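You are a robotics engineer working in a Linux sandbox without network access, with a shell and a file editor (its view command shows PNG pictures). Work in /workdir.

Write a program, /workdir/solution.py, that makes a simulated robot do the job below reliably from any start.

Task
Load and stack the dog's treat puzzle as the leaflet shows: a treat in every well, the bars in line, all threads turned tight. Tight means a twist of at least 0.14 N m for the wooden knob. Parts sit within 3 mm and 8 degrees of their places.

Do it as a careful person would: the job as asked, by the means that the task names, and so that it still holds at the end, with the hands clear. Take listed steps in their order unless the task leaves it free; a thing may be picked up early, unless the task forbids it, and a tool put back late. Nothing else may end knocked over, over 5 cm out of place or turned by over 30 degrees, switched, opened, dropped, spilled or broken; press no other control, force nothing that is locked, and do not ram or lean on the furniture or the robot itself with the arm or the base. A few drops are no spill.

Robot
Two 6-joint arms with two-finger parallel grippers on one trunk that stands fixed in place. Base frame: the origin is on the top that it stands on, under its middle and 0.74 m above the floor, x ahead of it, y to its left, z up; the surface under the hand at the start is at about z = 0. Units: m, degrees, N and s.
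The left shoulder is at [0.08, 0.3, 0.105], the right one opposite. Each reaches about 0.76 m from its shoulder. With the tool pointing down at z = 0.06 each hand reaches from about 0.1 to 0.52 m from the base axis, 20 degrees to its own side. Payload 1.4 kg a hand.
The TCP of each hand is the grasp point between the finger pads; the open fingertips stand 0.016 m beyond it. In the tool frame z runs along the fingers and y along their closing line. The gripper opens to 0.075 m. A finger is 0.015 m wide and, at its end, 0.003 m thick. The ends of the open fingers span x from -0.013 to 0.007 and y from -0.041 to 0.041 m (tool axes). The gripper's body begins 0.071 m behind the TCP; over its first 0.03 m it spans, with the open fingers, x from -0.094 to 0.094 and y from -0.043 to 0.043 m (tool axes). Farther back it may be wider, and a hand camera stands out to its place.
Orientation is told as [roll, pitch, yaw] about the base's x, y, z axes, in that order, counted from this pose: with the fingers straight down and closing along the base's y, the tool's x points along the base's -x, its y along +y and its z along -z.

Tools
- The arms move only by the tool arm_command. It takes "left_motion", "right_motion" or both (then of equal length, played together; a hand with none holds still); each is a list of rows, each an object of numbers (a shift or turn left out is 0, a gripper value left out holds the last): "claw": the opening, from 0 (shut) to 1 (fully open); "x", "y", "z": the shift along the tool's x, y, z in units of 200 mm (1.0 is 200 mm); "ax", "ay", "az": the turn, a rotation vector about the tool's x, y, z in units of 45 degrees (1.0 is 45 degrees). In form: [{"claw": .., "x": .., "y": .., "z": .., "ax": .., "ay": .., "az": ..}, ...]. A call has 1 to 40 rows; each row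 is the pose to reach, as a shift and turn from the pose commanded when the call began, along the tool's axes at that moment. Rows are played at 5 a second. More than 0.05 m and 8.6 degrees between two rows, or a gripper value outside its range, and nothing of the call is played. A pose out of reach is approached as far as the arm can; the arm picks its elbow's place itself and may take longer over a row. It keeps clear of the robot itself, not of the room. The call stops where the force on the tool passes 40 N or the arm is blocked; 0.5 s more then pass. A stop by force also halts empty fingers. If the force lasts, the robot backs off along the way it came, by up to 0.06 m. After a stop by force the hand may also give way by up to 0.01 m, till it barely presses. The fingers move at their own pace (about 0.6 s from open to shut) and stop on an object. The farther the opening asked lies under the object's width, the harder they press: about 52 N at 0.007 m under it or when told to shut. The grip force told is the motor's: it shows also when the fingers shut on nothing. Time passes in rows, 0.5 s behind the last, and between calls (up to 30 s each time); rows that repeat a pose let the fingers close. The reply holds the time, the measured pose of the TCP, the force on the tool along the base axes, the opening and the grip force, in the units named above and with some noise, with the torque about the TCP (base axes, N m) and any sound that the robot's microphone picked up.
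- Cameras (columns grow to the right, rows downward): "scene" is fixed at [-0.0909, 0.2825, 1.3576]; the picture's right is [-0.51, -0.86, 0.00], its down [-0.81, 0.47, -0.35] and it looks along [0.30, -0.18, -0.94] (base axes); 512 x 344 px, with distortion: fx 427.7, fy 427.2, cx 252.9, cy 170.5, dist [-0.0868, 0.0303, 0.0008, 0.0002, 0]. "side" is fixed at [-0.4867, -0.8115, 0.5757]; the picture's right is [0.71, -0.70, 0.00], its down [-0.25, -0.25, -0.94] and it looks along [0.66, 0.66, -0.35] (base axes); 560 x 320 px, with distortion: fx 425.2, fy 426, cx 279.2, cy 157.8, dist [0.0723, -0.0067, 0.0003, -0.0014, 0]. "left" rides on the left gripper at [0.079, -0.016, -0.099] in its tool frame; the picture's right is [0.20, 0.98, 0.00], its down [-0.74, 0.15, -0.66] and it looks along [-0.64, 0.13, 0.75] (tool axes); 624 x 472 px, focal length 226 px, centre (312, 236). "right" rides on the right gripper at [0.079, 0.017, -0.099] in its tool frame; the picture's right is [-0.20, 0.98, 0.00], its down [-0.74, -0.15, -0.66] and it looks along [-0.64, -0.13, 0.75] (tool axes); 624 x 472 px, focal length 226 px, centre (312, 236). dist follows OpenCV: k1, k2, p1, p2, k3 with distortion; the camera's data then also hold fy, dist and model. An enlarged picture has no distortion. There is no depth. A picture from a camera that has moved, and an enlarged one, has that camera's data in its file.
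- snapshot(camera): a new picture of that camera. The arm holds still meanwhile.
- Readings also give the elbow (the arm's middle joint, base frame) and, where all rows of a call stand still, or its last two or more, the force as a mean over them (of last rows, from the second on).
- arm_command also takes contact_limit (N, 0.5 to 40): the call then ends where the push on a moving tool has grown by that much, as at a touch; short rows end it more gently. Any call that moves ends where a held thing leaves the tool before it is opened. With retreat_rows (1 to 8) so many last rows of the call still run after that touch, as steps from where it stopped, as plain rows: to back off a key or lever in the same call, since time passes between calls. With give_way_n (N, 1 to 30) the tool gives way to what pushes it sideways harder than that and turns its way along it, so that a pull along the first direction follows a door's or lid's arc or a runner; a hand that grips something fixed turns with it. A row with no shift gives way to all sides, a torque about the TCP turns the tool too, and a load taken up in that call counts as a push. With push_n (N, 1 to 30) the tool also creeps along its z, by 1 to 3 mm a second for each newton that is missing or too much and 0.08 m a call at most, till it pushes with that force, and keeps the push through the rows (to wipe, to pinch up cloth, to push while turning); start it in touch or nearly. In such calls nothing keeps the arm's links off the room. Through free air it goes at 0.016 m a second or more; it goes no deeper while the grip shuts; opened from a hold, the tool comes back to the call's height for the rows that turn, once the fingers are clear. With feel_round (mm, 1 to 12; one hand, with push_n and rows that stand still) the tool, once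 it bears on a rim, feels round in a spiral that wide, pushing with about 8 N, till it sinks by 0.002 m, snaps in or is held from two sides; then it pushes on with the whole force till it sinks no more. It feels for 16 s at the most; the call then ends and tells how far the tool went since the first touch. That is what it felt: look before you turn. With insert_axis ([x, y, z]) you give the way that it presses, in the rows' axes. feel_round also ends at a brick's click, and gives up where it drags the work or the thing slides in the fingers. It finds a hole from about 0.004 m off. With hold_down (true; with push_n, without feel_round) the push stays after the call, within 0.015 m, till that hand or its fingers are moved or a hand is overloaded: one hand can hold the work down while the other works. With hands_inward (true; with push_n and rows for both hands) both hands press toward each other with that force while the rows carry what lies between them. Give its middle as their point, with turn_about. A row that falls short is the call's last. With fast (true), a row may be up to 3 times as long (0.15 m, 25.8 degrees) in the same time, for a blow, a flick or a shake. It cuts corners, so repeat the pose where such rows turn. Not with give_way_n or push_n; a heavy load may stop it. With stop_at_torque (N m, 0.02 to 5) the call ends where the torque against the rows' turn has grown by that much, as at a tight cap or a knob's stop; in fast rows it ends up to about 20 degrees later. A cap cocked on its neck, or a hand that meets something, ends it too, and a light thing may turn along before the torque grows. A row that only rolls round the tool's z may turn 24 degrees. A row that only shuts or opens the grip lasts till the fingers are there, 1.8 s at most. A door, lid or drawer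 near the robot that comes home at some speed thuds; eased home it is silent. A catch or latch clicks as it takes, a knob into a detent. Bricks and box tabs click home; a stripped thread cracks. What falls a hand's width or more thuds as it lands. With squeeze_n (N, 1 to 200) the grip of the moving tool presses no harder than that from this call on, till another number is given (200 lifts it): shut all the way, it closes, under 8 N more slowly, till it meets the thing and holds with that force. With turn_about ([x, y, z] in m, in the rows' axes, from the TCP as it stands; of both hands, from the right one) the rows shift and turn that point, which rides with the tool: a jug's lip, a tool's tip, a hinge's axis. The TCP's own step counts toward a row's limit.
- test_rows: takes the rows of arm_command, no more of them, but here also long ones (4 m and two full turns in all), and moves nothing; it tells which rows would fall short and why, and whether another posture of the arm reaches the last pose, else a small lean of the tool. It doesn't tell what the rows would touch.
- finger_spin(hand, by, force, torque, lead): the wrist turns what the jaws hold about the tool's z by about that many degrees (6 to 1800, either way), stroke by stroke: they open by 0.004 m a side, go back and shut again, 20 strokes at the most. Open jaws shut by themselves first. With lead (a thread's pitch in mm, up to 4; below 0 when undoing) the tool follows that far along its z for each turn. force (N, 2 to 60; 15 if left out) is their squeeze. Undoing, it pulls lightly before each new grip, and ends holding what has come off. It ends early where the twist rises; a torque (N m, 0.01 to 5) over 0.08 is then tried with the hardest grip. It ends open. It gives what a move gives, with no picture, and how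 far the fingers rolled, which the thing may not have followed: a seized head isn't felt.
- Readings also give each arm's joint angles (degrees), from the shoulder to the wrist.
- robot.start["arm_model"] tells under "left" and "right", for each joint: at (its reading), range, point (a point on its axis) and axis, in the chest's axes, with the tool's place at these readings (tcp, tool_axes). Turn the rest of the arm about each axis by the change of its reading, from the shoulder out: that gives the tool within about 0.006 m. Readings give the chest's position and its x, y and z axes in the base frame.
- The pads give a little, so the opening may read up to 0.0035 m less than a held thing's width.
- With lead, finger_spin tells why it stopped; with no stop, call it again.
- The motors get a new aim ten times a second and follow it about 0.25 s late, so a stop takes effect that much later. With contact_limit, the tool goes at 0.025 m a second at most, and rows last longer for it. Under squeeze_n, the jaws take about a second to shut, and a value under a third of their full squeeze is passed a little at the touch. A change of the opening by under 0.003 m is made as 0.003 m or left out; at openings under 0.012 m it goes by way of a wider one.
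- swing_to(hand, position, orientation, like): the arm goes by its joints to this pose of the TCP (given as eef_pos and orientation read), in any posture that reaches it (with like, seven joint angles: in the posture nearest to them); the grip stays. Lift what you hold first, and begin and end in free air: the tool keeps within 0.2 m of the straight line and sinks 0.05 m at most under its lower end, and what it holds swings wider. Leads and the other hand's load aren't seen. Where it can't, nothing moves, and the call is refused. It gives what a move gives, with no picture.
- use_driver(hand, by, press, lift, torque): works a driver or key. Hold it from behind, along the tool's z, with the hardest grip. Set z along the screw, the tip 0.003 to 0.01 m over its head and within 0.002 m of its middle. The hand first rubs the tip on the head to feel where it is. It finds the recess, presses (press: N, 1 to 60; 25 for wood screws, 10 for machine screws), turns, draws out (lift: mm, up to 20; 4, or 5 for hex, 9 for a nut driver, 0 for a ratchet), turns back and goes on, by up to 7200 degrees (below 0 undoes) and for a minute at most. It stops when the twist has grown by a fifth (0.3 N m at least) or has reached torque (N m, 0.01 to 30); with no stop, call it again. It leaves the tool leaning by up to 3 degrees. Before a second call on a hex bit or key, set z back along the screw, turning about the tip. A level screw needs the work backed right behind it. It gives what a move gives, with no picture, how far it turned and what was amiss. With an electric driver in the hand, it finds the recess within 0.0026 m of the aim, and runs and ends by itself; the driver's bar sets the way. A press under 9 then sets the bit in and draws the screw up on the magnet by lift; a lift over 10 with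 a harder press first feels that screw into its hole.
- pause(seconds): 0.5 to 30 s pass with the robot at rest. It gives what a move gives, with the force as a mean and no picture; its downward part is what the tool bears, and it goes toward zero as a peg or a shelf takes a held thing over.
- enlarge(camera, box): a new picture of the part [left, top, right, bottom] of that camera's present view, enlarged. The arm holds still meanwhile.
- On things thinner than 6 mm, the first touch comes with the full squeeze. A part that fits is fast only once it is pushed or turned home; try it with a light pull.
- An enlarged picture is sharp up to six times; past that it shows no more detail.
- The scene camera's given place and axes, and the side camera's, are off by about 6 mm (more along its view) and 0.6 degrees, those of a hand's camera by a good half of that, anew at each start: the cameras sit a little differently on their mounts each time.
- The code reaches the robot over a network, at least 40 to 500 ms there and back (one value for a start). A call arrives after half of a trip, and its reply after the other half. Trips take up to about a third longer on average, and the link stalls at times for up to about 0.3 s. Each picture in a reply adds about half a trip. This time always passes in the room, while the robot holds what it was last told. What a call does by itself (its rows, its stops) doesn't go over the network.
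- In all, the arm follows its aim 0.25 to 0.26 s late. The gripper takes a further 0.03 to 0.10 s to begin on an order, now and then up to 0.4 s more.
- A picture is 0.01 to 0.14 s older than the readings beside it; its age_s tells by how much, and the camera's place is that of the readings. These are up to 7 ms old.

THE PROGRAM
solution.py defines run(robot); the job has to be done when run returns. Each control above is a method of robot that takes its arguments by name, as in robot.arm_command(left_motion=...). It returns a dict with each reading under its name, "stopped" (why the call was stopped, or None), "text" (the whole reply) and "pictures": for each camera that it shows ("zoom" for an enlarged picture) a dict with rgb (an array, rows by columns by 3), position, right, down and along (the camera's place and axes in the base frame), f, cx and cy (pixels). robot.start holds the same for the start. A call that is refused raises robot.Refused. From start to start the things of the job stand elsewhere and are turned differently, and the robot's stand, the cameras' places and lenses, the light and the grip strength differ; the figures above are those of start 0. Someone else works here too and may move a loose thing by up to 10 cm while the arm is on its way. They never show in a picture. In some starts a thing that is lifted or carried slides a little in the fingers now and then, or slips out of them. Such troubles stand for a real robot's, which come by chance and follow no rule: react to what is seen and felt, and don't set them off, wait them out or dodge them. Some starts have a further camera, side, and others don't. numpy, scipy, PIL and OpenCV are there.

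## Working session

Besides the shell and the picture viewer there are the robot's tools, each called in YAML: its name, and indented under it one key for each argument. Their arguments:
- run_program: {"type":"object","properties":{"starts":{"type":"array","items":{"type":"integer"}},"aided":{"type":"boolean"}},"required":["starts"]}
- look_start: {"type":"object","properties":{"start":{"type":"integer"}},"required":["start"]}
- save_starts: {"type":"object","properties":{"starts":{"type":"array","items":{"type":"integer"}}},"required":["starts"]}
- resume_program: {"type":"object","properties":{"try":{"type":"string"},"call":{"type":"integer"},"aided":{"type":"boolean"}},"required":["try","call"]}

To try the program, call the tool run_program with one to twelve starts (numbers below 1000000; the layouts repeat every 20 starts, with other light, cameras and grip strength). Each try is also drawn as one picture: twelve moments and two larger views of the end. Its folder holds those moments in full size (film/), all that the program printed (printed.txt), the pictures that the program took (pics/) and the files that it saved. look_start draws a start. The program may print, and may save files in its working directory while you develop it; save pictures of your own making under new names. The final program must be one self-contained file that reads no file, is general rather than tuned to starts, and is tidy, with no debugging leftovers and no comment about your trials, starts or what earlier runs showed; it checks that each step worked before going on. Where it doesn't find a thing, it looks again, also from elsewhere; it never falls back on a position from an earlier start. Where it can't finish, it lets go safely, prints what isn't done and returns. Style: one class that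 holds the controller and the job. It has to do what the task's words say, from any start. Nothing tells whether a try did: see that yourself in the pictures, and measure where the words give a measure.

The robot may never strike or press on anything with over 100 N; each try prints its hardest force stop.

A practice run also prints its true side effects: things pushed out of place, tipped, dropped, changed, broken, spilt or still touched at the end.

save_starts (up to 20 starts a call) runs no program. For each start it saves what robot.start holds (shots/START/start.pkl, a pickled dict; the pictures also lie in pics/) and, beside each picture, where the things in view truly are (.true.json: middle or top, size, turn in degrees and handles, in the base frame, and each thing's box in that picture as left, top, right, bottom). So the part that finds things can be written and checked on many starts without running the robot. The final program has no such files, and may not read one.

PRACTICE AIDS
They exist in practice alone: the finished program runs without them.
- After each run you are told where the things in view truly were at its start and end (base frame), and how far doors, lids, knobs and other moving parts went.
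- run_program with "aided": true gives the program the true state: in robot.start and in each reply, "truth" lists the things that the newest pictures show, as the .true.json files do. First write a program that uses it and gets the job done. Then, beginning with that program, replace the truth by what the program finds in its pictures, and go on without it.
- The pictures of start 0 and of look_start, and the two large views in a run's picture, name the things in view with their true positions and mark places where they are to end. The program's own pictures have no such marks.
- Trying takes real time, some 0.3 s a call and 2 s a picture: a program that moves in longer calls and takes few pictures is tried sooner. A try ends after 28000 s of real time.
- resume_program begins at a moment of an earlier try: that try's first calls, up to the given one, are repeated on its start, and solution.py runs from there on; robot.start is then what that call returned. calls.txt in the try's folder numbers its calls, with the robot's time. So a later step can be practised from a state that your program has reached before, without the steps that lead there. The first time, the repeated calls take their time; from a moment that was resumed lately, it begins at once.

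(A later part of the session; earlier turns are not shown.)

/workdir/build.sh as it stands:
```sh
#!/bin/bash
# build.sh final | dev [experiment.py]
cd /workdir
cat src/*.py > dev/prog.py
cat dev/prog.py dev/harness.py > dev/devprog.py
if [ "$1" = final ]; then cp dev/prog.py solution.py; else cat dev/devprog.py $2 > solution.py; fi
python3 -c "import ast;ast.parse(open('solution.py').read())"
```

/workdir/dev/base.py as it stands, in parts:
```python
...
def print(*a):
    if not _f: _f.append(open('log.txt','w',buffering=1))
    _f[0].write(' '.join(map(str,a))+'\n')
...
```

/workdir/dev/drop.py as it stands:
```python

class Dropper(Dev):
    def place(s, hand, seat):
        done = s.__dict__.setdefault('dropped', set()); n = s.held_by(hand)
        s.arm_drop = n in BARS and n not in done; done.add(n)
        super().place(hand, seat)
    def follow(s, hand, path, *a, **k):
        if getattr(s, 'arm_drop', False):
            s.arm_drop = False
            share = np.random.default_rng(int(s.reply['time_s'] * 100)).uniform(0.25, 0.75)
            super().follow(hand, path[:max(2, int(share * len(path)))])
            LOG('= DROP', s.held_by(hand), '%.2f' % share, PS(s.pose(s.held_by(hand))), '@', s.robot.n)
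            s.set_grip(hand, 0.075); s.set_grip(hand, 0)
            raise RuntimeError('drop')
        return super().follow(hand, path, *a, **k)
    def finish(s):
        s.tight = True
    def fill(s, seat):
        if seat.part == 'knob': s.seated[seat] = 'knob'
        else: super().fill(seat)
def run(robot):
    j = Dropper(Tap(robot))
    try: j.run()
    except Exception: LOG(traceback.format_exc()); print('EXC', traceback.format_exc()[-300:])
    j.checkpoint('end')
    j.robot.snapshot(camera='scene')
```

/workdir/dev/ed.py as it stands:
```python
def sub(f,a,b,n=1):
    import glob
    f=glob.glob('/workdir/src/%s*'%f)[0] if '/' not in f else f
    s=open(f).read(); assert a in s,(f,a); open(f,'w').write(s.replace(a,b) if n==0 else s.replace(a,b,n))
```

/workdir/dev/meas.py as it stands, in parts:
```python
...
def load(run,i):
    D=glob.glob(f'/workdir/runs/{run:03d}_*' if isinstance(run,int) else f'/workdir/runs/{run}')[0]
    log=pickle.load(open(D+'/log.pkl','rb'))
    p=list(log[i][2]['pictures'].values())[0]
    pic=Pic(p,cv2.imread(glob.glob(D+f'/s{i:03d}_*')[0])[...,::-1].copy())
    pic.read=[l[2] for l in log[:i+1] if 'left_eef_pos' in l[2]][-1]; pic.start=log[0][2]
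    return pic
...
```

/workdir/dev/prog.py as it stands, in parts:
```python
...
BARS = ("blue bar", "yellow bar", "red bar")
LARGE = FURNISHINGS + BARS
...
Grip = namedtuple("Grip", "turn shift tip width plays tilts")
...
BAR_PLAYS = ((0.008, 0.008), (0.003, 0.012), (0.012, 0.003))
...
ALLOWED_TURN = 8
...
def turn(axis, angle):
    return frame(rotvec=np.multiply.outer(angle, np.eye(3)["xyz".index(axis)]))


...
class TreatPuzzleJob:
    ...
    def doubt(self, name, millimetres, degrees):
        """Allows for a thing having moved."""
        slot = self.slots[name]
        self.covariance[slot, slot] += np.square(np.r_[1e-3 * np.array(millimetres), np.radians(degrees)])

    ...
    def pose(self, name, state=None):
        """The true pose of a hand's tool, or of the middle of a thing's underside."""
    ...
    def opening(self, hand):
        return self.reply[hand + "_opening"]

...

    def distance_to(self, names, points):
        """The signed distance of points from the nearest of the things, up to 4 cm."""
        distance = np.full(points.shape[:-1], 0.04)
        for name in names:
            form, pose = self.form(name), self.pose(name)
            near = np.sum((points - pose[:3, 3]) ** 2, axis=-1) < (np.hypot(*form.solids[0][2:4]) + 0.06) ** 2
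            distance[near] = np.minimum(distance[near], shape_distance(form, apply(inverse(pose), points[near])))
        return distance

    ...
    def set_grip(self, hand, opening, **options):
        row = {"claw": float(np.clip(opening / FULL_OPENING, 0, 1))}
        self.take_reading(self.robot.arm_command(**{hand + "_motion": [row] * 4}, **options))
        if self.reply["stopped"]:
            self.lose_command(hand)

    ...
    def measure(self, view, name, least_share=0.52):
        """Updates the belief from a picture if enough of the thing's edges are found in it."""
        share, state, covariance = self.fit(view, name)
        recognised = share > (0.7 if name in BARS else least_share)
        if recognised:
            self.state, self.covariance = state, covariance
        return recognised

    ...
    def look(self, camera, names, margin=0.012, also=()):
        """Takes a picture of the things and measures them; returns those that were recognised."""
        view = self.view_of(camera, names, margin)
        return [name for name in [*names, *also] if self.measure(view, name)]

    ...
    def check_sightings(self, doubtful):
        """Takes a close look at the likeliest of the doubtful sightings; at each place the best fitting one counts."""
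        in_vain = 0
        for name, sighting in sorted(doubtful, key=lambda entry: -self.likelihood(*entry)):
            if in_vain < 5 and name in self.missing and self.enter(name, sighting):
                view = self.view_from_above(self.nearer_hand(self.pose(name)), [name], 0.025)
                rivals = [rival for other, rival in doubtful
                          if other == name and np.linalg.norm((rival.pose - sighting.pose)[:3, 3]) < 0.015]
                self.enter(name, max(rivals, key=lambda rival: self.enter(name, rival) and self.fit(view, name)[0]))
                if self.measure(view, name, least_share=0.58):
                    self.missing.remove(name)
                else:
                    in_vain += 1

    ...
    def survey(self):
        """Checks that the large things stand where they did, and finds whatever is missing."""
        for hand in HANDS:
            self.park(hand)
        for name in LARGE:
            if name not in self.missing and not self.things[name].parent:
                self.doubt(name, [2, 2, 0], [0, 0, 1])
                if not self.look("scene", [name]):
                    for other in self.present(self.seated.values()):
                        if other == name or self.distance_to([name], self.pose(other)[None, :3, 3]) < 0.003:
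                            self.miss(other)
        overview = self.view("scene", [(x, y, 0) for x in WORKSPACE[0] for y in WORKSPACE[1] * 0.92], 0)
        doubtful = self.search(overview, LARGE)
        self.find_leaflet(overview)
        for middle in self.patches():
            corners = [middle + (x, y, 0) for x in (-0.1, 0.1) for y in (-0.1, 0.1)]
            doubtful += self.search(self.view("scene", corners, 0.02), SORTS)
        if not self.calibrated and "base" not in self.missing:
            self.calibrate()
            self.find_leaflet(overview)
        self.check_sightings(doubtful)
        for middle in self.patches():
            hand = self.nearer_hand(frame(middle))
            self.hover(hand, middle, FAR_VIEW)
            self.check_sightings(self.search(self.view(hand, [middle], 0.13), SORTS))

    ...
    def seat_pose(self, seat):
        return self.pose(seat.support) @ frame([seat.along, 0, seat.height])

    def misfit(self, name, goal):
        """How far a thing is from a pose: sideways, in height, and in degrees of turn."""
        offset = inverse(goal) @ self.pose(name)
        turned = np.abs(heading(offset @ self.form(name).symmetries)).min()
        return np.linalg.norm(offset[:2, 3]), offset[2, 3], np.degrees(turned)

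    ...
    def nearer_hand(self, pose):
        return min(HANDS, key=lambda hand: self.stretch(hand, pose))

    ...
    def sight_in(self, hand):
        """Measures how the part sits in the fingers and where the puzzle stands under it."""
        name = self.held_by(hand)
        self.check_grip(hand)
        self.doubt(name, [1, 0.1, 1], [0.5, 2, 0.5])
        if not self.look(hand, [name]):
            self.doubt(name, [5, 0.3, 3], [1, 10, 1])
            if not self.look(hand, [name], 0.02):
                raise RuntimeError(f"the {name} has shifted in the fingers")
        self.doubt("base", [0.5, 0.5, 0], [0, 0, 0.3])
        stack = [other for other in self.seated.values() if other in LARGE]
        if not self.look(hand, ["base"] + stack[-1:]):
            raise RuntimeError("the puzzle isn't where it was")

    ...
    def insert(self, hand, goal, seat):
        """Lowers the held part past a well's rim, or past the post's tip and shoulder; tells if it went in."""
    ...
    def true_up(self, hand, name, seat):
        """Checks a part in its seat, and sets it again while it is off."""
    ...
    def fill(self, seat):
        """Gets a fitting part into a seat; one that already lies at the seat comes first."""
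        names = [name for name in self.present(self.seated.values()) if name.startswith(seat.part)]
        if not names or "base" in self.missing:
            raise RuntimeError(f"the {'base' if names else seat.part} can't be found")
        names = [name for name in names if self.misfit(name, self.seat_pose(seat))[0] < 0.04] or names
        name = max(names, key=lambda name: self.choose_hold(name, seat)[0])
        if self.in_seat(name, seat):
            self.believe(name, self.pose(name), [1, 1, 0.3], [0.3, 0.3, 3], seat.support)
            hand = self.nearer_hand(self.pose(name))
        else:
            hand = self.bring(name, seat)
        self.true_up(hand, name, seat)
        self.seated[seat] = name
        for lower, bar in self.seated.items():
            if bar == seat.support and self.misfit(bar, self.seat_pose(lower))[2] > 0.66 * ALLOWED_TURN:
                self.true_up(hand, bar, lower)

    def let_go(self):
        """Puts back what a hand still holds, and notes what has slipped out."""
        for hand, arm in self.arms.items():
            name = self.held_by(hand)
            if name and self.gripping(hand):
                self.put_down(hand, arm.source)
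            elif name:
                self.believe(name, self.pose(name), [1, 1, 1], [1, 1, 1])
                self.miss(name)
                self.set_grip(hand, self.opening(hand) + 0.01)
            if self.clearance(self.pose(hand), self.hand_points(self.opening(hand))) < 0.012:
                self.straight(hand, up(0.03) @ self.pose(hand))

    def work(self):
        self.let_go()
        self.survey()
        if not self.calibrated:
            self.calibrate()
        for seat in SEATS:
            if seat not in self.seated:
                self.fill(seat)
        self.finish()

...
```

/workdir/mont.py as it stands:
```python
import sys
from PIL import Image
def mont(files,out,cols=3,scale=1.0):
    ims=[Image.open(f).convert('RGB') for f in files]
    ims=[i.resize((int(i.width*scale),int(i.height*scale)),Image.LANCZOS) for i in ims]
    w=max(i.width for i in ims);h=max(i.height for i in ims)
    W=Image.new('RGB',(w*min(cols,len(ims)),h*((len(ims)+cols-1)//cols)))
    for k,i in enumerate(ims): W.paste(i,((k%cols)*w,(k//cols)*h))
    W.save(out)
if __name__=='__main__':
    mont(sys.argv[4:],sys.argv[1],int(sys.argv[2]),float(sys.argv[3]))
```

```bash
cd /workdir && ./build.sh final && cp solution.py dev/final_041.py && rm -rf dev/src_041 && cp -r src dev/src_041 && diff dev/final_036.py solution.py; awk 'length>120' solution.py | wc -l; grep -nE "open\(|pickle|truth|LOG|Dropper|^class " solution.py; python3 -m pyflakes solution.py 2>&1 | head -5; grep -h "= twist" runs/0{37,40}*/log.txt | awk '{printf "%s ", $3}'; ls runs | tail -3
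```

```text
62c62,63
< # to leave between it and the two fingers, and the tool's tilts about the closing line (best first).
---
> # to leave between it and the two fingers, and the tool's tilts about the closing line (best first). The first way also
> # serves to put the part in its seat; the others get it out of a tight spot.
64a66
> BAR_PLAYS = ((0.008, 0.008), (0.003, 0.012), (0.012, 0.003))
69,70c71,73
<          "bar": [Grip(0, 0, 0.005, 0.056, ((0.008, 0.008),), (10, 0, 20, 30, -12))],
<          "cover": [Grip(0, 0, 0.004, 0.056, ((0.008, 0.008),), (10, 0, 20, 30, -12))],
---
>          **{kind: [Grip(0, shift, high if shift else low, 0.056, BAR_PLAYS, (10, 0, 20, 30, -12))
>                    for shift in (0, 0.015, -0.015, 0.035, -0.035, 0.06, -0.06)]
>             for kind, low, high in (("bar", 0.005, 0.008), ("cover", 0.004, 0.005))},
227c230
<     rings = [(*outline(solid, 2 * form.spacing), [0, 0, height])
---
>     rings = [(*outline(solid, min(2 * form.spacing, 0.003)), [0, 0, height])
884c887,888
<         tilt = 0.1 + min(np.degrees(lean(pose)), 8)
---
>         # A bar that went astray may lie askew on the edge of something.
>         tilt = 8 if name in BARS and name in self.last_seen else 0.1 + min(np.degrees(lean(pose)), 8)
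1027c1031
<                 eases -= 0.02 * np.abs(self.joints_for(hand, pose @ grasps[0])[..., 5])
---
>                 eases -= 0.02 * np.abs(self.joints_for(hand, pose @ grasps[0])[..., 5]) + 5 * abs(grip.shift)
1075c1079,1081
<         poses = frame(turn("z", np.radians([0, 45, -45, 180, 135, -135]))[:, :3, :3] @ step) @ pose
---
>         steps = turn("z", np.radians([0, 45, -45]))[:, :3, :3] @ step
>         # The camera sits off centre, so a step the other way has to be longer.
>         poses = frame(np.vstack([steps, -1.7 * steps])) @ pose
1138,1139c1144,1148
<         if name not in self.look(hand, [name], 0.02, also=trays) and not self.look_from_above(hand, [name], 0.02):
<             self.lose(name)
---
>         if name not in self.look(hand, [name], 0.02, also=trays):
>             if name in BARS:
>                 self.doubt(name, [3, 3, 8], [10, 6, 3])
>             if not self.look_from_above(hand, [name], 0.02):
>                 self.lose(name)
1166a1176,1177
>         if self.choose_hold(name, seat)[0] < -0.5:
>             self.look_from_above(self.nearer_hand(self.pose(name)), [name], 0.02)
1442c1453
<         for tolerated in (0.66, 0.8):
---
>         for tolerated in (0.6, 0.75):
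0
268:class TreatPuzzleJob:
python3.13: No module named pyflakes
0.37 0.30 0.45 0.37 0.29 0.44 0.29 0.50 0.44 0.34 0.36 040_start208
040_start213
040_start84
```

run_program:
  starts: [300,303,304,305,307,312,313,314,316,317,319,308]

```text
start 300: the program ran to its end; ended at 960 s after 366 calls; force stops 0; side effects: none; picture: runs/041_start300/film.png
truly, at the start (base frame, m): treat puzzle base middle [0.418, 0.101, 0.049], turned 71.0 degrees; beige dog treat middle [0.438, -0.123, 0.011], turned 59.0 degrees; beige dog treat middle [0.284, -0.226, 0.011], turned 173.0 degrees; blue treat bar middle [0.38, 0.38, 0.015], turned -90.0 degrees; brown dog treat middle [0.342, -0.178, 0.011], turned -154.0 degrees; brown dog treat middle [0.303, -0.294, 0.007], turned 94.0 degrees; yellow treat bar middle [0.465, 0.38, 0.015], turned -90.0 degrees; green dog treat middle [0.348, -0.129, 0.011], turned -95.0 degrees; green dog treat middle [0.37, -0.26, 0.011], turned 173.0 degrees; red cover bar middle [0.295, 0.38, 0.011], turned -90.0 degrees; wooden knob middle [0.452, -0.175, 0.02], turned 90.0 degrees; puzzle parts tray middle [0.38, 0.38, 0.007], turned -90.0 degrees; dog treat tray middle [0.37, -0.175, 0.007], turned -90.0 degrees; leaflet middle [0.642, 0.096, 0.133], turned -90.0 degrees; lemon bar middle [0.595, -0.375, -0.179], turned -92.0 degrees; cooling tray middle [0.595, -0.33, -0.188], turned -90.0 degrees
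truly, at the end (base frame, m): treat puzzle base middle [0.418, 0.101, 0.049], turned 71.0 degrees; beige dog treat middle [0.44, 0.165, 0.018], turned 71.0 degrees; beige dog treat middle [0.397, 0.038, 0.018], turned -109.0 degrees; blue treat bar middle [0.419, 0.101, 0.039], turned 71.0 degrees; brown dog treat middle [0.396, 0.038, 0.04], turned -109.0 degrees; brown dog treat middle [0.442, 0.164, 0.04], turned -110.0 degrees; yellow treat bar middle [0.418, 0.102, 0.061], turned 71.0 degrees; green dog treat middle [0.396, 0.039, 0.062], turned -109.0 degrees; green dog treat middle [0.44, 0.166, 0.062], turned 71.0 degrees; red cover bar middle [0.419, 0.101, 0.079], turned 71.0 degrees; wooden knob middle [0.418, 0.101, 0.103], turned 158.0 degrees; puzzle parts tray middle [0.38, 0.38, 0.007], turned -90.0 degrees
The puzzle is loaded, in line and tight.

start 303: the program ran to its end; ended at 1099 s after 491 calls; force stops 0; side effects: none; picture: runs/041_start303/film.png
truly, at the start (base frame, m): treat puzzle base middle [0.313, 0.054, 0.049], turned 167.0 degrees; beige dog treat middle [0.411, -0.101, 0.011], turned 75.0 degrees; beige dog treat middle [0.344, -0.214, 0.011], turned -138.0 degrees; blue treat bar middle [0.38, 0.38, 0.015], turned -90.0 degrees; brown dog treat middle [0.296, -0.125, 0.011], turned -86.0 degrees; brown dog treat middle [0.289, -0.293, 0.007], turned 172.0 degrees; yellow treat bar middle [0.465, 0.38, 0.015], turned -90.0 degrees; green dog treat middle [0.348, -0.129, 0.011], turned -95.0 degrees; green dog treat middle [0.444, -0.26, 0.011], turned -176.0 degrees; red cover bar middle [0.295, 0.38, 0.011], turned -90.0 degrees; wooden knob middle [0.452, -0.175, 0.02], turned 90.0 degrees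; puzzle parts tray middle [0.38, 0.38, 0.007], turned -90.0 degrees; dog treat tray middle [0.37, -0.175, 0.007], turned -90.0 degrees; leaflet middle [0.636, 0.026, 0.133], turned -91.0 degrees
truly, at the end (base frame, m): treat puzzle base middle [0.313, 0.054, 0.049], turned 167.0 degrees; beige dog treat middle [0.38, 0.039, 0.018], turned -12.0 degrees; beige dog treat middle [0.247, 0.068, 0.018], turned 168.0 degrees; blue treat bar middle [0.313, 0.053, 0.039], turned 167.0 degrees; brown dog treat middle [0.38, 0.039, 0.04], turned 168.0 degrees; yellow treat bar middle [0.314, 0.053, 0.061], turned 167.0 degrees; green dog treat middle [0.381, 0.039, 0.062], turned 168.0 degrees; green dog treat middle [0.249, 0.068, 0.062], turned 167.0 degrees; red cover bar middle [0.325, 0.124, 0.023], turned 167.0 degrees; wooden knob middle [0.452, -0.175, 0.02], turned 90.0 degrees; puzzle parts tray middle [0.38, 0.38, 0.007], turned -90.0 degrees
Setback: the brown treat 2 isn't where it should be
Setback: the left arm didn't finish its move (stopped in row 21 (left hand): the held thing left the tool; the commanded pose is now the measured one)
Setback: the base can't be found
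Setback: the base can't be found
Setback: the base can't be found
Setback: the base can't be found
Setback: the base can't be found
Not done: placing a red bar, placing a knob, tightening the knob.

start 304: the program ran to its end; ended at 750 s after 275 calls; force stops 0; side effects: none; picture: runs/041_start304/film.png
truly, at the start (base frame, m): treat puzzle base middle [0.335, 0.091, 0.049], turned 174.0 degrees; beige dog treat middle [0.307, -0.148, 0.011], turned -143.0 degrees; beige dog treat middle [0.226, -0.2, 0.011], turned -63.0 degrees; blue treat bar middle [0.33, 0.33, 0.015], turned -90.0 degrees; brown dog treat middle [0.349, -0.289, 0.011], turned 53.0 degrees; brown dog treat middle [0.334, -0.214, 0.011], turned 34.0 degrees; yellow treat bar middle [0.415, 0.33, 0.015], turned -90.0 degrees; green dog treat middle [0.279, -0.116, 0.011], turned -173.0 degrees; green dog treat middle [0.232, -0.344, 0.007], turned -8.0 degrees; red cover bar middle [0.245, 0.33, 0.011], turned -90.0 degrees; wooden knob middle [0.4, -0.222, 0.02], turned 78.0 degrees; puzzle parts tray middle [0.33, 0.33, 0.007], turned -90.0 degrees; dog treat tray middle [0.32, -0.205, 0.007], turned -102.0 degrees; leaflet middle [0.587, 0.039, 0.133], turned -92.0 degrees
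truly, at the end (base frame, m): treat puzzle base middle [0.335, 0.091, 0.049], turned 174.0 degrees; beige dog treat middle [0.268, 0.098, 0.018], turned 174.0 degrees; beige dog treat middle [0.403, 0.084, 0.018], turned 174.0 degrees; blue treat bar middle [0.334, 0.091, 0.039], turned 174.0 degrees; brown dog treat middle [0.268, 0.098, 0.04], turned -6.0 degrees; brown dog treat middle [0.403, 0.083, 0.04], turned -6.0 degrees; yellow treat bar middle [0.334, 0.09, 0.061], turned 174.0 degrees; green dog treat middle [0.402, 0.084, 0.062], turned 173.0 degrees; green dog treat middle [0.267, 0.098, 0.062], turned 173.0 degrees; red cover bar middle [0.335, 0.09, 0.079], turned 173.0 degrees; wooden knob middle [0.335, 0.091, 0.103], turned 103.0 degrees; puzzle parts tray middle [0.33, 0.33, 0.007], turned -90.0 degrees; dog treat tray middle [0.32, -0.205, 0.007], turned -102.0 degrees
The puzzle is loaded, in line and tight.

start 305: the program ran to its end; ended at 1163 s after 482 calls; force stops 0; side effects: none; picture: runs/041_start305/film.png
truly, at the start (base frame, m): treat puzzle base middle [0.324, 0.09, 0.049], turned -24.0 degrees; beige dog treat middle [0.382, -0.107, 0.011], turned 12.0 degrees; beige dog treat middle [0.236, -0.233, 0.011], turned 155.0 degrees; blue treat bar middle [0.33, 0.38, 0.015], turned -90.0 degrees; brown dog treat middle [0.327, -0.242, 0.011], turned -159.0 degrees; brown dog treat middle [0.302, -0.167, 0.011], turned 81.0 degrees; yellow treat bar middle [0.415, 0.38, 0.015], turned -90.0 degrees; green dog treat middle [0.319, -0.076, 0.011], turned -164.0 degrees; green dog treat middle [0.259, -0.145, 0.011], turned -7.0 degrees; red cover bar middle [0.245, 0.38, 0.011], turned -90.0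 degrees; wooden knob middle [0.398, -0.166, 0.02], turned 85.0 degrees; puzzle parts tray middle [0.33, 0.38, 0.007], turned -90.0 degrees; dog treat tray middle [0.316, -0.159, 0.007], turned -95.0 degrees; leaflet middle [0.58, 0.09, 0.133], turned -90.0 degrees
truly, at the end (base frame, m): treat puzzle base middle [0.324, 0.09, 0.049], turned -24.0 degrees; beige dog treat middle [0.263, 0.118, 0.018], turned -24.0 degrees; beige dog treat middle [0.386, 0.063, 0.018], turned 155.0 degrees; blue treat bar middle [0.324, 0.091, 0.039], turned 155.0 degrees; brown dog treat middle [0.262, 0.119, 0.04], turned 155.0 degrees; brown dog treat middle [0.385, 0.064, 0.04], turned -24.0 degrees; yellow treat bar middle [0.323, 0.09, 0.061], turned 156.0 degrees; green dog treat middle [0.387, 0.063, 0.062], turned -25.0 degrees; red cover bar middle [0.324, 0.09, 0.079], turned 156.0 degrees; wooden knob middle [0.324, 0.09, 0.103], turned 141.0 degrees; puzzle parts tray middle [0.33, 0.38, 0.007], turned -90.0 degrees
Setback: the right arm didn't finish its move (stopped in row 6 (right hand): the held thing left the tool; the commanded pose is now the measured one)
Setback: the beige treat 1 isn't in the fingers
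Setback: the right arm didn't finish its move (stopped in row 5 (right hand): the held thing left the tool; the commanded pose is now the measured one)
The puzzle is loaded, in line and tight.

start 307: the program ran to its end; ended at 881 s after 353 calls; force stops 0; side effects: none; picture: runs/041_start307/film.png
truly, at the start (base frame, m): treat puzzle base middle [0.317, 0.083, 0.049], turned 58.0 degrees; beige dog treat middle [0.356, -0.179, 0.011], turned 95.0 degrees; beige dog treat middle [0.255, -0.256, 0.011], turned 53.0 degrees; blue treat bar middle [0.33, 0.38, 0.015], turned -90.0 degrees; brown dog treat middle [0.238, -0.159, 0.011], turned -105.0 degrees; brown dog treat middle [0.277, -0.17, 0.011], turned 88.0 degrees; yellow treat bar middle [0.415, 0.38, 0.015], turned -90.0 degrees; green dog treat middle [0.314, -0.12, 0.011], turned 81.0 degrees; green dog treat middle [0.364, -0.266, 0.011], turned -30.0 degrees; red cover bar middle [0.245, 0.38, 0.011], turned -90.0 degrees; wooden knob middle [0.399, -0.191, 0.02], turned 88.0 degrees; puzzle parts tray middle [0.33, 0.38, 0.007], turned -90.0 degrees; dog treat tray middle [0.317, -0.188, 0.007], turned -92.0 degrees; leaflet middle [0.582, 0.068, 0.133], turned -90.0 degrees
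truly, at the end (base frame, m): treat puzzle base middle [0.317, 0.083, 0.049], turned 58.0 degrees; beige dog treat middle [0.281, 0.026, 0.018], turned 59.0 degrees; beige dog treat middle [0.353, 0.141, 0.018], turned 58.0 degrees; blue treat bar middle [0.316, 0.082, 0.039], turned 58.0 degrees; brown dog treat middle [0.351, 0.141, 0.04], turned -123.0 degrees; yellow treat bar middle [0.316, 0.083, 0.061], turned 58.0 degrees; green dog treat middle [0.282, 0.027, 0.062], turned 59.0 degrees; green dog treat middle [0.354, 0.141, 0.062], turned 58.0 degrees; red cover bar middle [0.317, 0.083, 0.079], turned 58.0 degrees; wooden knob middle [0.317, 0.083, 0.103], turned 117.0 degrees; puzzle parts tray middle [0.33, 0.38, 0.007], turned -90.0 degrees
Setback: the beige treat 1 isn't where it should be
The puzzle is loaded, in line and tight.

start 312: the program ran to its end; ended at 793 s after 307 calls; force stops 0; side effects: none; picture: runs/041_start312/film.png
truly, at the start (base frame, m): treat puzzle base middle [0.299, -0.03, 0.049], turned 29.0 degrees; beige dog treat middle [0.406, -0.252, 0.011], turned -71.0 degrees; beige dog treat middle [0.305, -0.373, 0.011], turned -4.0 degrees; blue treat bar middle [0.38, 0.23, 0.015], turned -90.0 degrees; brown dog treat middle [0.318, -0.321, 0.011], turned 31.0 degrees; brown dog treat middle [0.297, -0.264, 0.011], turned -168.0 degrees; yellow treat bar middle [0.465, 0.23, 0.015], turned -90.0 degrees; green dog treat middle [0.337, -0.441, 0.007], turned 33.0 degrees; green dog treat middle [0.391, -0.38, 0.011], turned -178.0 degrees; red cover bar middle [0.295, 0.23, 0.011], turned -90.0 degrees; wooden knob middle [0.464, -0.3, 0.02], turned 96.0 degrees; dog treat tray middle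 [0.382, -0.309, 0.007], turned -84.0 degrees; puzzle parts tray middle [0.38, 0.23, 0.007], turned -90.0 degrees; leaflet middle [0.639, -0.051, 0.133], turned -91.0 degrees
truly, at the end (base frame, m): treat puzzle base middle [0.299, -0.03, 0.049], turned 29.0 degrees; beige dog treat middle [0.239, -0.063, 0.018], turned 29.0 degrees; beige dog treat middle [0.359, 0.002, 0.018], turned 29.0 degrees; blue treat bar middle [0.299, -0.03, 0.039], turned 29.0 degrees; brown dog treat middle [0.358, 0.004, 0.04], turned 30.0 degrees; brown dog treat middle [0.241, -0.062, 0.04], turned -150.0 degrees; yellow treat bar middle [0.299, -0.03, 0.061], turned 29.0 degrees; green dog treat middle [0.359, 0.004, 0.062], turned 30.0 degrees; green dog treat middle [0.24, -0.062, 0.062], turned -151.0 degrees; red cover bar middle [0.298, -0.03, 0.079], turned -151.0 degrees; wooden knob middle [0.299, -0.03, 0.103], turned 152.0 degrees; puzzle parts tray middle [0.38, 0.23, 0.007], turned -90.0 degrees; dog treat tray middle [0.382, -0.309, 0.007], turned -84.0 degrees
The puzzle is loaded, in line and tight.

start 313: the program ran to its end; ended at 855 s after 361 calls; force stops 0; side effects: none; picture: runs/041_start313/film.png
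truly, at the start (base frame, m): treat puzzle base middle [0.403, -0.006, 0.049], turned -106.0 degrees; beige dog treat middle [0.41, -0.205, 0.011], turned -64.0 degrees; beige dog treat middle [0.296, -0.321, 0.011], turned -95.0 degrees; blue treat bar middle [0.38, 0.28, 0.015], turned -90.0 degrees; brown dog treat middle [0.275, -0.228, 0.011], turned 126.0 degrees; brown dog treat middle [0.348, -0.325, 0.011], turned -86.0 degrees; yellow treat bar middle [0.465, 0.28, 0.015], turned -90.0 degrees; green dog treat middle [0.348, -0.229, 0.011], turned -95.0 degrees; green dog treat middle [0.424, -0.351, 0.011], turned 14.0 degrees; red cover bar middle [0.295, 0.28, 0.011], turned -90.0 degrees; wooden knob middle [0.452, -0.275, 0.02], turned 90.0 degrees; puzzle parts tray middle [0.38, 0.28, 0.007], turned -90.0 degrees; dog treat tray middle [0.37, -0.275, 0.007], turned -90.0 degrees; leaflet middle [0.623, -0.086, 0.133], turned -91.0 degrees; cooling tray middle [0.595, -0.43, -0.188], turned -90.0 degrees; lemon bar middle [0.595, -0.475, -0.179], turned -92.0 degrees
truly, at the end (base frame, m): treat puzzle base middle [0.403, -0.006, 0.049], turned -106.0 degrees; beige dog treat middle [0.423, 0.061, 0.018], turned 74.0 degrees; beige dog treat middle [0.385, -0.069, 0.018], turned -106.0 degrees; blue treat bar middle [0.403, -0.006, 0.039], turned -106.0 degrees; brown dog treat middle [0.423, 0.06, 0.04], turned -106.0 degrees; brown dog treat middle [0.385, -0.071, 0.04], turned 74.0 degrees; yellow treat bar middle [0.403, -0.005, 0.061], turned -106.0 degrees; green dog treat middle [0.386, -0.069, 0.062], turned -106.0 degrees; green dog treat middle [0.421, 0.061, 0.062], turned 74.0 degrees; red cover bar middle [0.404, -0.005, 0.079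], turned -106.0 degrees; wooden knob middle [0.403, -0.006, 0.103], turned 122.0 degrees; dog treat tray middle [0.37, -0.275, 0.007], turned -90.0 degrees
Setback: the yellow bar isn't where it should be
The puzzle is loaded, in line and tight.

start 314: the program ran to its end; ended at 827 s after 325 calls; force stops 0; side effects: none; picture: runs/041_start314/film.png
truly, at the start (base frame, m): treat puzzle base middle [0.326, -0.008, 0.049], turned 68.0 degrees; beige dog treat middle [0.403, -0.251, 0.011], turned 0.0 degrees; beige dog treat middle [0.276, -0.359, 0.011], turned 4.0 degrees; blue treat bar middle [0.38, 0.28, 0.015], turned -90.0 degrees; brown dog treat middle [0.37, -0.202, 0.011], turned 134.0 degrees; brown dog treat middle [0.387, -0.346, 0.011], turned -168.0 degrees; yellow treat bar middle [0.465, 0.28, 0.015], turned -90.0 degrees; green dog treat middle [0.303, -0.278, 0.011], turned 129.0 degrees; green dog treat middle [0.281, -0.205, 0.011], turned 163.0 degrees; red cover bar middle [0.295, 0.28, 0.011], turned -90.0 degrees; wooden knob middle [0.452, -0.275, 0.02], turned 90.0 degrees; puzzle parts tray middle [0.38, 0.28, 0.007], turned -90.0 degrees; dog treat tray middle [0.37, -0.275, 0.007], turned -90.0 degrees; leaflet middle [0.63, -0.01, 0.133], turned -90.0 degrees
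truly, at the end (base frame, m): treat puzzle base middle [0.326, -0.008, 0.049], turned 68.0 degrees; beige dog treat middle [0.35, 0.056, 0.018], turned 69.0 degrees; beige dog treat middle [0.301, -0.071, 0.018], turned 69.0 degrees; blue treat bar middle [0.326, -0.008, 0.039], turned -112.0 degrees; brown dog treat middle [0.301, -0.071, 0.04], turned -111.0 degrees; brown dog treat middle [0.351, 0.055, 0.04], turned -111.0 degrees; yellow treat bar middle [0.326, -0.009, 0.061], turned -112.0 degrees; green dog treat middle [0.351, 0.055, 0.062], turned -111.0 degrees; green dog treat middle [0.301, -0.07, 0.062], turned -111.0 degrees; red cover bar middle [0.325, -0.008, 0.079], turned -112.0 degrees; wooden knob middle [0.326, -0.008, 0.103], turned 118.0 degrees; dog treat tray middle [0.37, -0.275, 0.007], turned -90.0 degrees; puzzle parts tray middle [0.38, 0.28, 0.007], turned -90.0 degrees
The puzzle is loaded, in line and tight.

start 316: the program ran to its end; ended at 1025 s after 348 calls; force stops 1, the hardest at 40 N; side effects: none; picture: runs/041_start316/film.png
truly, at the start (base frame, m): treat puzzle base middle [0.27, 0.055, 0.049], turned 21.0 degrees; beige dog treat middle [0.291, -0.211, 0.011], turned 164.0 degrees; beige dog treat middle [0.276, -0.299, 0.011], turned -93.0 degrees; blue treat bar middle [0.28, 0.33, 0.015], turned -90.0 degrees; brown dog treat middle [0.193, -0.158, 0.011], turned 87.0 degrees; brown dog treat middle [0.271, -0.107, 0.007], turned 122.0 degrees; yellow treat bar middle [0.365, 0.33, 0.015], turned -90.0 degrees; green dog treat middle [0.248, -0.179, 0.011], turned -95.0 degrees; green dog treat middle [0.335, -0.347, 0.007], turned -68.0 degrees; red cover bar middle [0.195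, 0.33, 0.011], turned -90.0 degrees; wooden knob middle [0.352, -0.225, 0.02], turned 90.0 degrees; puzzle parts tray middle [0.28, 0.33, 0.007], turned -90.0 degrees; dog treat tray middle [0.27, -0.225, 0.007], turned -90.0 degrees; leaflet middle [0.533, 0.043, 0.133], turned -90.0 degrees
truly, at the end (base frame, m): treat puzzle base middle [0.274, 0.111, 0.049], turned 16.0 degrees; beige dog treat middle [0.338, 0.13, 0.018], turned -163.0 degrees; beige dog treat middle [0.209, 0.092, 0.018], turned -164.0 degrees; blue treat bar middle [0.273, 0.111, 0.039], turned -164.0 degrees; brown dog treat middle [0.209, 0.091, 0.04], turned 16.0 degrees; brown dog treat middle [0.338, 0.129, 0.04], turned -164.0 degrees; yellow treat bar middle [0.273, 0.111, 0.061], turned -163.0 degrees; green dog treat middle [0.338, 0.13, 0.062], turned 16.0 degrees; green dog treat middle [0.207, 0.092, 0.062], turned -164.0 degrees; red cover bar middle [0.273, 0.111, 0.079], turned 16.0 degrees; wooden knob middle [0.274, 0.111, 0.103], turned 168.0 degrees; puzzle parts tray middle [0.28, 0.33, 0.007], turned -90.0 degrees; dog treat tray middle [0.27, -0.225, 0.007], turned -90.0 degrees
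Setback: the left hand's camera doesn't see what the scene camera saw
The puzzle is loaded, in line and tight.

start 317: the program ran to its end; ended at 835 s after 313 calls; force stops 0; side effects: none; picture: runs/041_start317/film.png
truly, at the start (base frame, m): treat puzzle base middle [0.28, -0.028, 0.049], turned 167.0 degrees; beige dog treat middle [0.245, -0.223, 0.011], turned 86.0 degrees; beige dog treat middle [0.309, -0.271, 0.011], turned 137.0 degrees; blue treat bar middle [0.33, 0.28, 0.015], turned -90.0 degrees; brown dog treat middle [0.36, -0.319, 0.011], turned -129.0 degrees; brown dog treat middle [0.242, -0.392, 0.007], turned 21.0 degrees; yellow treat bar middle [0.415, 0.28, 0.015], turned -90.0 degrees; green dog treat middle [0.248, -0.305, 0.011], turned 173.0 degrees; green dog treat middle [0.308, -0.321, 0.011], turned 35.0 degrees; red cover bar middle [0.245, 0.28, 0.011], turned -90.0 degrees; wooden knob middle [0.406, -0.259, 0.02], turned 94.0 degrees; puzzle parts tray middle [0.33, 0.28, 0.007], turned -90.0 degrees; dog treat tray middle [0.325, -0.265, 0.007], turned -86.0 degrees; leaflet middle [0.584, 0.093, 0.133], turned -88.0 degrees
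truly, at the end (base frame, m): treat puzzle base middle [0.28, -0.028, 0.049], turned 167.0 degrees; beige dog treat middle [0.347, -0.043, 0.018], turned -12.0 degrees; beige dog treat middle [0.215, -0.012, 0.018], turned 167.0 degrees; blue treat bar middle [0.28, -0.028, 0.039], turned -13.0 degrees; brown dog treat middle [0.214, -0.013, 0.04], turned 168.0 degrees; brown dog treat middle [0.346, -0.042, 0.04], turned -12.0 degrees; yellow treat bar middle [0.28, -0.028, 0.061], turned -13.0 degrees; green dog treat middle [0.345, -0.043, 0.062], turned 168.0 degrees; green dog treat middle [0.215, -0.013, 0.062], turned -12.0 degrees; red cover bar middle [0.28, -0.028, 0.079], turned -13.0 degrees; wooden knob middle [0.28, -0.028, 0.103], turned 121.0 degrees; dog treat tray middle [0.325, -0.265, 0.007], turned -86.0 degrees; puzzle parts tray middle [0.33, 0.28, 0.007], turned -90.0 degrees
The puzzle is loaded, in line and tight.

start 319: the program ran to its end; ended at 747 s after 265 calls; force stops 0; side effects: none; picture: runs/041_start319/film.png
truly, at the start (base frame, m): treat puzzle base middle [0.318, -0.024, 0.049], turned 7.0 degrees; beige dog treat middle [0.374, -0.395, 0.007], turned -77.0 degrees; beige dog treat middle [0.275, -0.298, 0.011], turned 3.0 degrees; blue treat bar middle [0.38, 0.28, 0.015], turned -90.0 degrees; brown dog treat middle [0.333, -0.235, 0.011], turned -119.0 degrees; brown dog treat middle [0.35, -0.289, 0.011], turned -82.0 degrees; yellow treat bar middle [0.465, 0.28, 0.015], turned -90.0 degrees; green dog treat middle [0.442, -0.2, 0.011], turned 69.0 degrees; green dog treat middle [0.289, -0.156, 0.007], turned -18.0 degrees; red cover bar middle [0.295, 0.28, 0.011], turned -90.0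 degrees; wooden knob middle [0.452, -0.275, 0.02], turned 90.0 degrees; puzzle parts tray middle [0.38, 0.28, 0.007], turned -90.0 degrees; dog treat tray middle [0.37, -0.275, 0.007], turned -90.0 degrees; leaflet middle [0.63, -0.01, 0.133], turned -90.0 degrees
truly, at the end (base frame, m): treat puzzle base middle [0.318, -0.024, 0.049], turned 7.0 degrees; beige dog treat middle [0.385, -0.016, 0.018], turned 7.0 degrees; beige dog treat middle [0.251, -0.032, 0.018], turned 9.0 degrees; blue treat bar middle [0.318, -0.024, 0.039], turned 7.0 degrees; brown dog treat middle [0.251, -0.031, 0.04], turned -173.0 degrees; brown dog treat middle [0.386, -0.016, 0.04], turned 7.0 degrees; yellow treat bar middle [0.318, -0.023, 0.061], turned 7.0 degrees; green dog treat middle [0.251, -0.032, 0.062], turned 7.0 degrees; green dog treat middle [0.386, -0.016, 0.062], turned 7.0 degrees; red cover bar middle [0.318, -0.024, 0.079], turned 7.0 degrees; wooden knob middle [0.318, -0.024, 0.103], turned 128.0 degrees; puzzle parts tray middle [0.38, 0.28, 0.007], turned -90.0 degrees; dog treat tray middle [0.37, -0.275, 0.007], turned -90.0 degrees
The puzzle is loaded, in line and tight.

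start 308: the program ran to its end; ended at 925 s after 342 calls; force stops 0; side effects: none; picture: runs/041_start308/film.png
truly, at the start (base frame, m): treat puzzle base middle [0.227, 0.084, 0.049], turned -1.0 degrees; beige dog treat middle [0.343, -0.171, 0.011], turned -122.0 degrees; beige dog treat middle [0.305, -0.343, 0.007], turned 146.0 degrees; blue treat bar middle [0.28, 0.33, 0.015], turned -90.0 degrees; brown dog treat middle [0.3, -0.241, 0.011], turned 88.0 degrees; brown dog treat middle [0.245, -0.248, 0.011], turned 16.0 degrees; yellow treat bar middle [0.365, 0.33, 0.015], turned -90.0 degrees; green dog treat middle [0.248, -0.179, 0.011], turned -95.0 degrees; green dog treat middle [0.194, -0.245, 0.011], turned -60.0 degrees; red cover bar middle [0.195, 0.33, 0.011], turned -90.0 degrees; wooden knob middle [0.352, -0.225, 0.02], turned 90.0 degrees; puzzle parts tray middle [0.28, 0.33, 0.007], turned -90.0 degrees; dog treat tray middle [0.27, -0.225, 0.007], turned -90.0 degrees; leaflet middle [0.541, 0.034, 0.133], turned -90.0 degrees
truly, at the end (base frame, m): treat puzzle base middle [0.226, 0.084, 0.049], turned -1.0 degrees; beige dog treat middle [0.295, 0.083, 0.018], turned -179.0 degrees; beige dog treat middle [0.158, 0.086, 0.018], turned 179.0 degrees; blue treat bar middle [0.226, 0.085, 0.039], turned 179.0 degrees; brown dog treat middle [0.294, 0.084, 0.04], turned -1.0 degrees; brown dog treat middle [0.157, 0.087, 0.04], turned 179.0 degrees; yellow treat bar middle [0.226, 0.084, 0.061], turned 179.0 degrees; green dog treat middle [0.294, 0.082, 0.062], turned 178.0 degrees; green dog treat middle [0.158, 0.086, 0.062], turned -1.0 degrees; red cover bar middle [0.226, 0.085, 0.079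], turned 179.0 degrees; wooden knob middle [0.226, 0.084, 0.103], turned 107.0 degrees; puzzle parts tray middle [0.28, 0.33, 0.007], turned -90.0 degrees; dog treat tray middle [0.27, -0.225, 0.007], turned -90.0 degrees
The puzzle is loaded, in line and tight.
```

```bash
cd /workdir && P=runs/041_start303/pics; python3 - <<'E'
import json,glob
fs=sorted(glob.glob('/workdir/runs/041_start303/pics/*_zoom.json'))
o=[]
for f in fs:
    d=json.load(open(f)); n=int(f.split('/')[-1][:3])
    if 270<n<345: o.append('%d%s%d'%(n,'s' if d['position'][2]>1 else 'h',d['f']/100))
print(*o)
E
grep -v "arm_command$\|enlarge$" runs/041_start316/calls.txt | head; ls runs/041_start316/film | head -20 | tr '\n' ' '
```

```text
276s13 277s8 278s14 279s3 280s18 281s11 282s13 283s10 284s11 285s13 286s14 287s9 288s10 289s14 290s15 292h3 295h3 298h4 301h4 303h4 306h4 308h4 311h4 313h3 317h4 319h4 322h4 324h3 327h4 329h4 332s13 333s8 334s18 335s3 336s18 337s11 338s13 339s10 340s11 341s13 342s14 343s9 344s10
00_0s.png 01_52s.png 02_85s.png 03_125s.png 04_183s.png 05_232s.png 06_330s.png 07_415s.png 08_576s.png 09_807s.png 10_912s.png 11_1025s.png 
```

View /workdir/runs/041_start303/film.png

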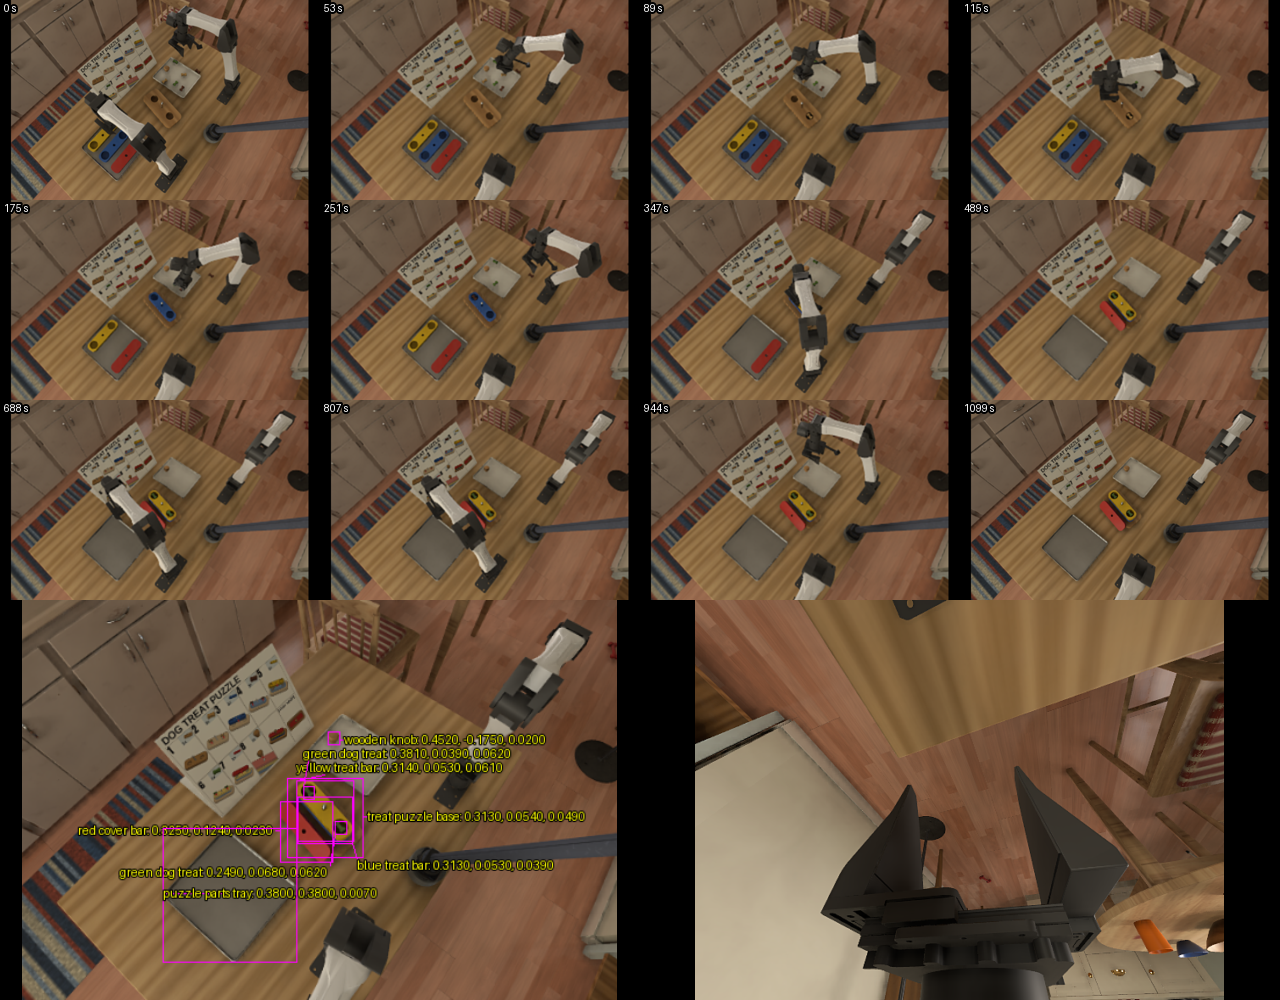

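```bash
cd /workdir && P=runs/041_start303/pics; python3 mont.py view/m.png 3 0.7 $P/278_zoom.png $P/292_zoom.png $P/295_zoom.png; grep -n " 4[5-9][0-9]\.[0-9] s" runs/041_start303/calls.txt | cut -d: -f2 | awk '{printf "%s:%s:%s ", $1,$2,substr($4,1,1)}'
```

```text
218:450.3:e 219:452.2:a 220:454.6:a 221:455.6:a 222:457.2:a 223:458.7:a 224:460.5:a 225:463.3:a 226:463.4:e 227:471.0:a 228:471.0:e 229:472.7:a 230:474.7:a 231:476.2:a 232:478.0:a 233:482.8:a 234:484.2:a 235:489.2:a 236:489.3:e 237:489.6:e 238:489.8:e 239:490.1:e 240:494.4:e 241:494.7:e 242:496.1:e 243:497.4:e 244:498.8:e 
```

View /workdir/view/m.png

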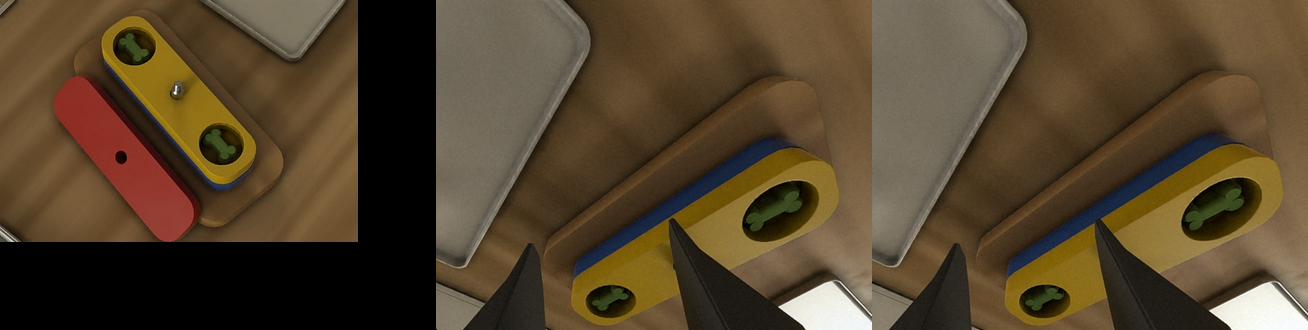

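```bash
cd /workdir && python3 - <<'E'
import sys; sys.path.insert(0,'dev')
from ed import sub
sub('10','''    def distance_to(self, names, points):''','''    def top_bar(self):
        """The topmost bar on the post, in a list that is empty while there is none."""
        return [name for name in BARS if name in self.seated.values()][-1:]

    def landmarks(self, name):
        """What tells a thing's place: the base is ever more hidden, so the top of its stack counts as well."""
        return [name] + (self.top_bar() if name == "base" else [])

    def distance_to(self, names, points):''')
sub('40','''if not self.look("scene", [name]):''','''if not self.look("scene", self.landmarks(name)):''')
sub('40','''if self.measure(view, name, least_share=0.58):''','''if any(self.measure(view, mark, least_share=0.58) for mark in self.landmarks(name)):''')
sub('60','''        stack = [other for other in self.seated.values() if other in LARGE]
        if not self.look(hand, ["base"] + stack[-1:]):''','''        if not self.look(hand, self.landmarks("base")):''')
sub('70','''        for lower, bar in self.seated.items():
            if bar == seat.support and self.misfit(bar, self.seat_pose(lower))[2] > 0.66 * ALLOWED_TURN:
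                self.true_up(hand, bar, lower)
''','''
    def keep_in_line(self):
        """Straightens the topmost bar if it has been seen to turn."""
        for seat, name in self.seated.items():
            if name in self.top_bar() and self.misfit(name, self.seat_pose(seat))[2] > 0.6 * ALLOWED_TURN:
                self.true_up(self.nearer_hand(self.pose(name)), name, seat)
''')
sub('70','''                self.fill(seat)
''','''                self.keep_in_line()
                self.fill(seat)
''')
sub('70','''                self.set_grip(hand, self.opening(hand) + 0.01)
''','''                self.set_grip(hand, self.opening(hand) + 0.01)
                for struck in self.top_bar():
                    self.doubt(struck, [0.3, 0.3, 0], [0, 0, 10])
''')
sub('00','''         **{kind: [Grip(0, shift, high if shift else low, 0.056, BAR_PLAYS, (10, 0, 20, 30, -12))
                   for shift in (0, 0.015, -0.015, 0.035, -0.035, 0.06, -0.06)]
            for kind, low, high in (("bar", 0.005, 0.008), ("cover", 0.004, 0.005))},
''','''         **{kind: [Grip(0, shift, tip, 0.056, BAR_PLAYS, (10, 0, 20, 30, -12))
                   for tip in tips for shift in (0, 0.035, -0.035, 0.06, -0.06)]
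            for kind, tips in (("bar", (0.005, 0.012)), ("cover", (0.004, 0.008)))},
''')
s=open('dev/drop.py').read().replace("uniform(0.25, 0.75)","uniform(0.75, 1.1)")
open('dev/drop3.py','w').write(s)
E
./build.sh dev dev/drop3.py
```

```text
(no output)
```

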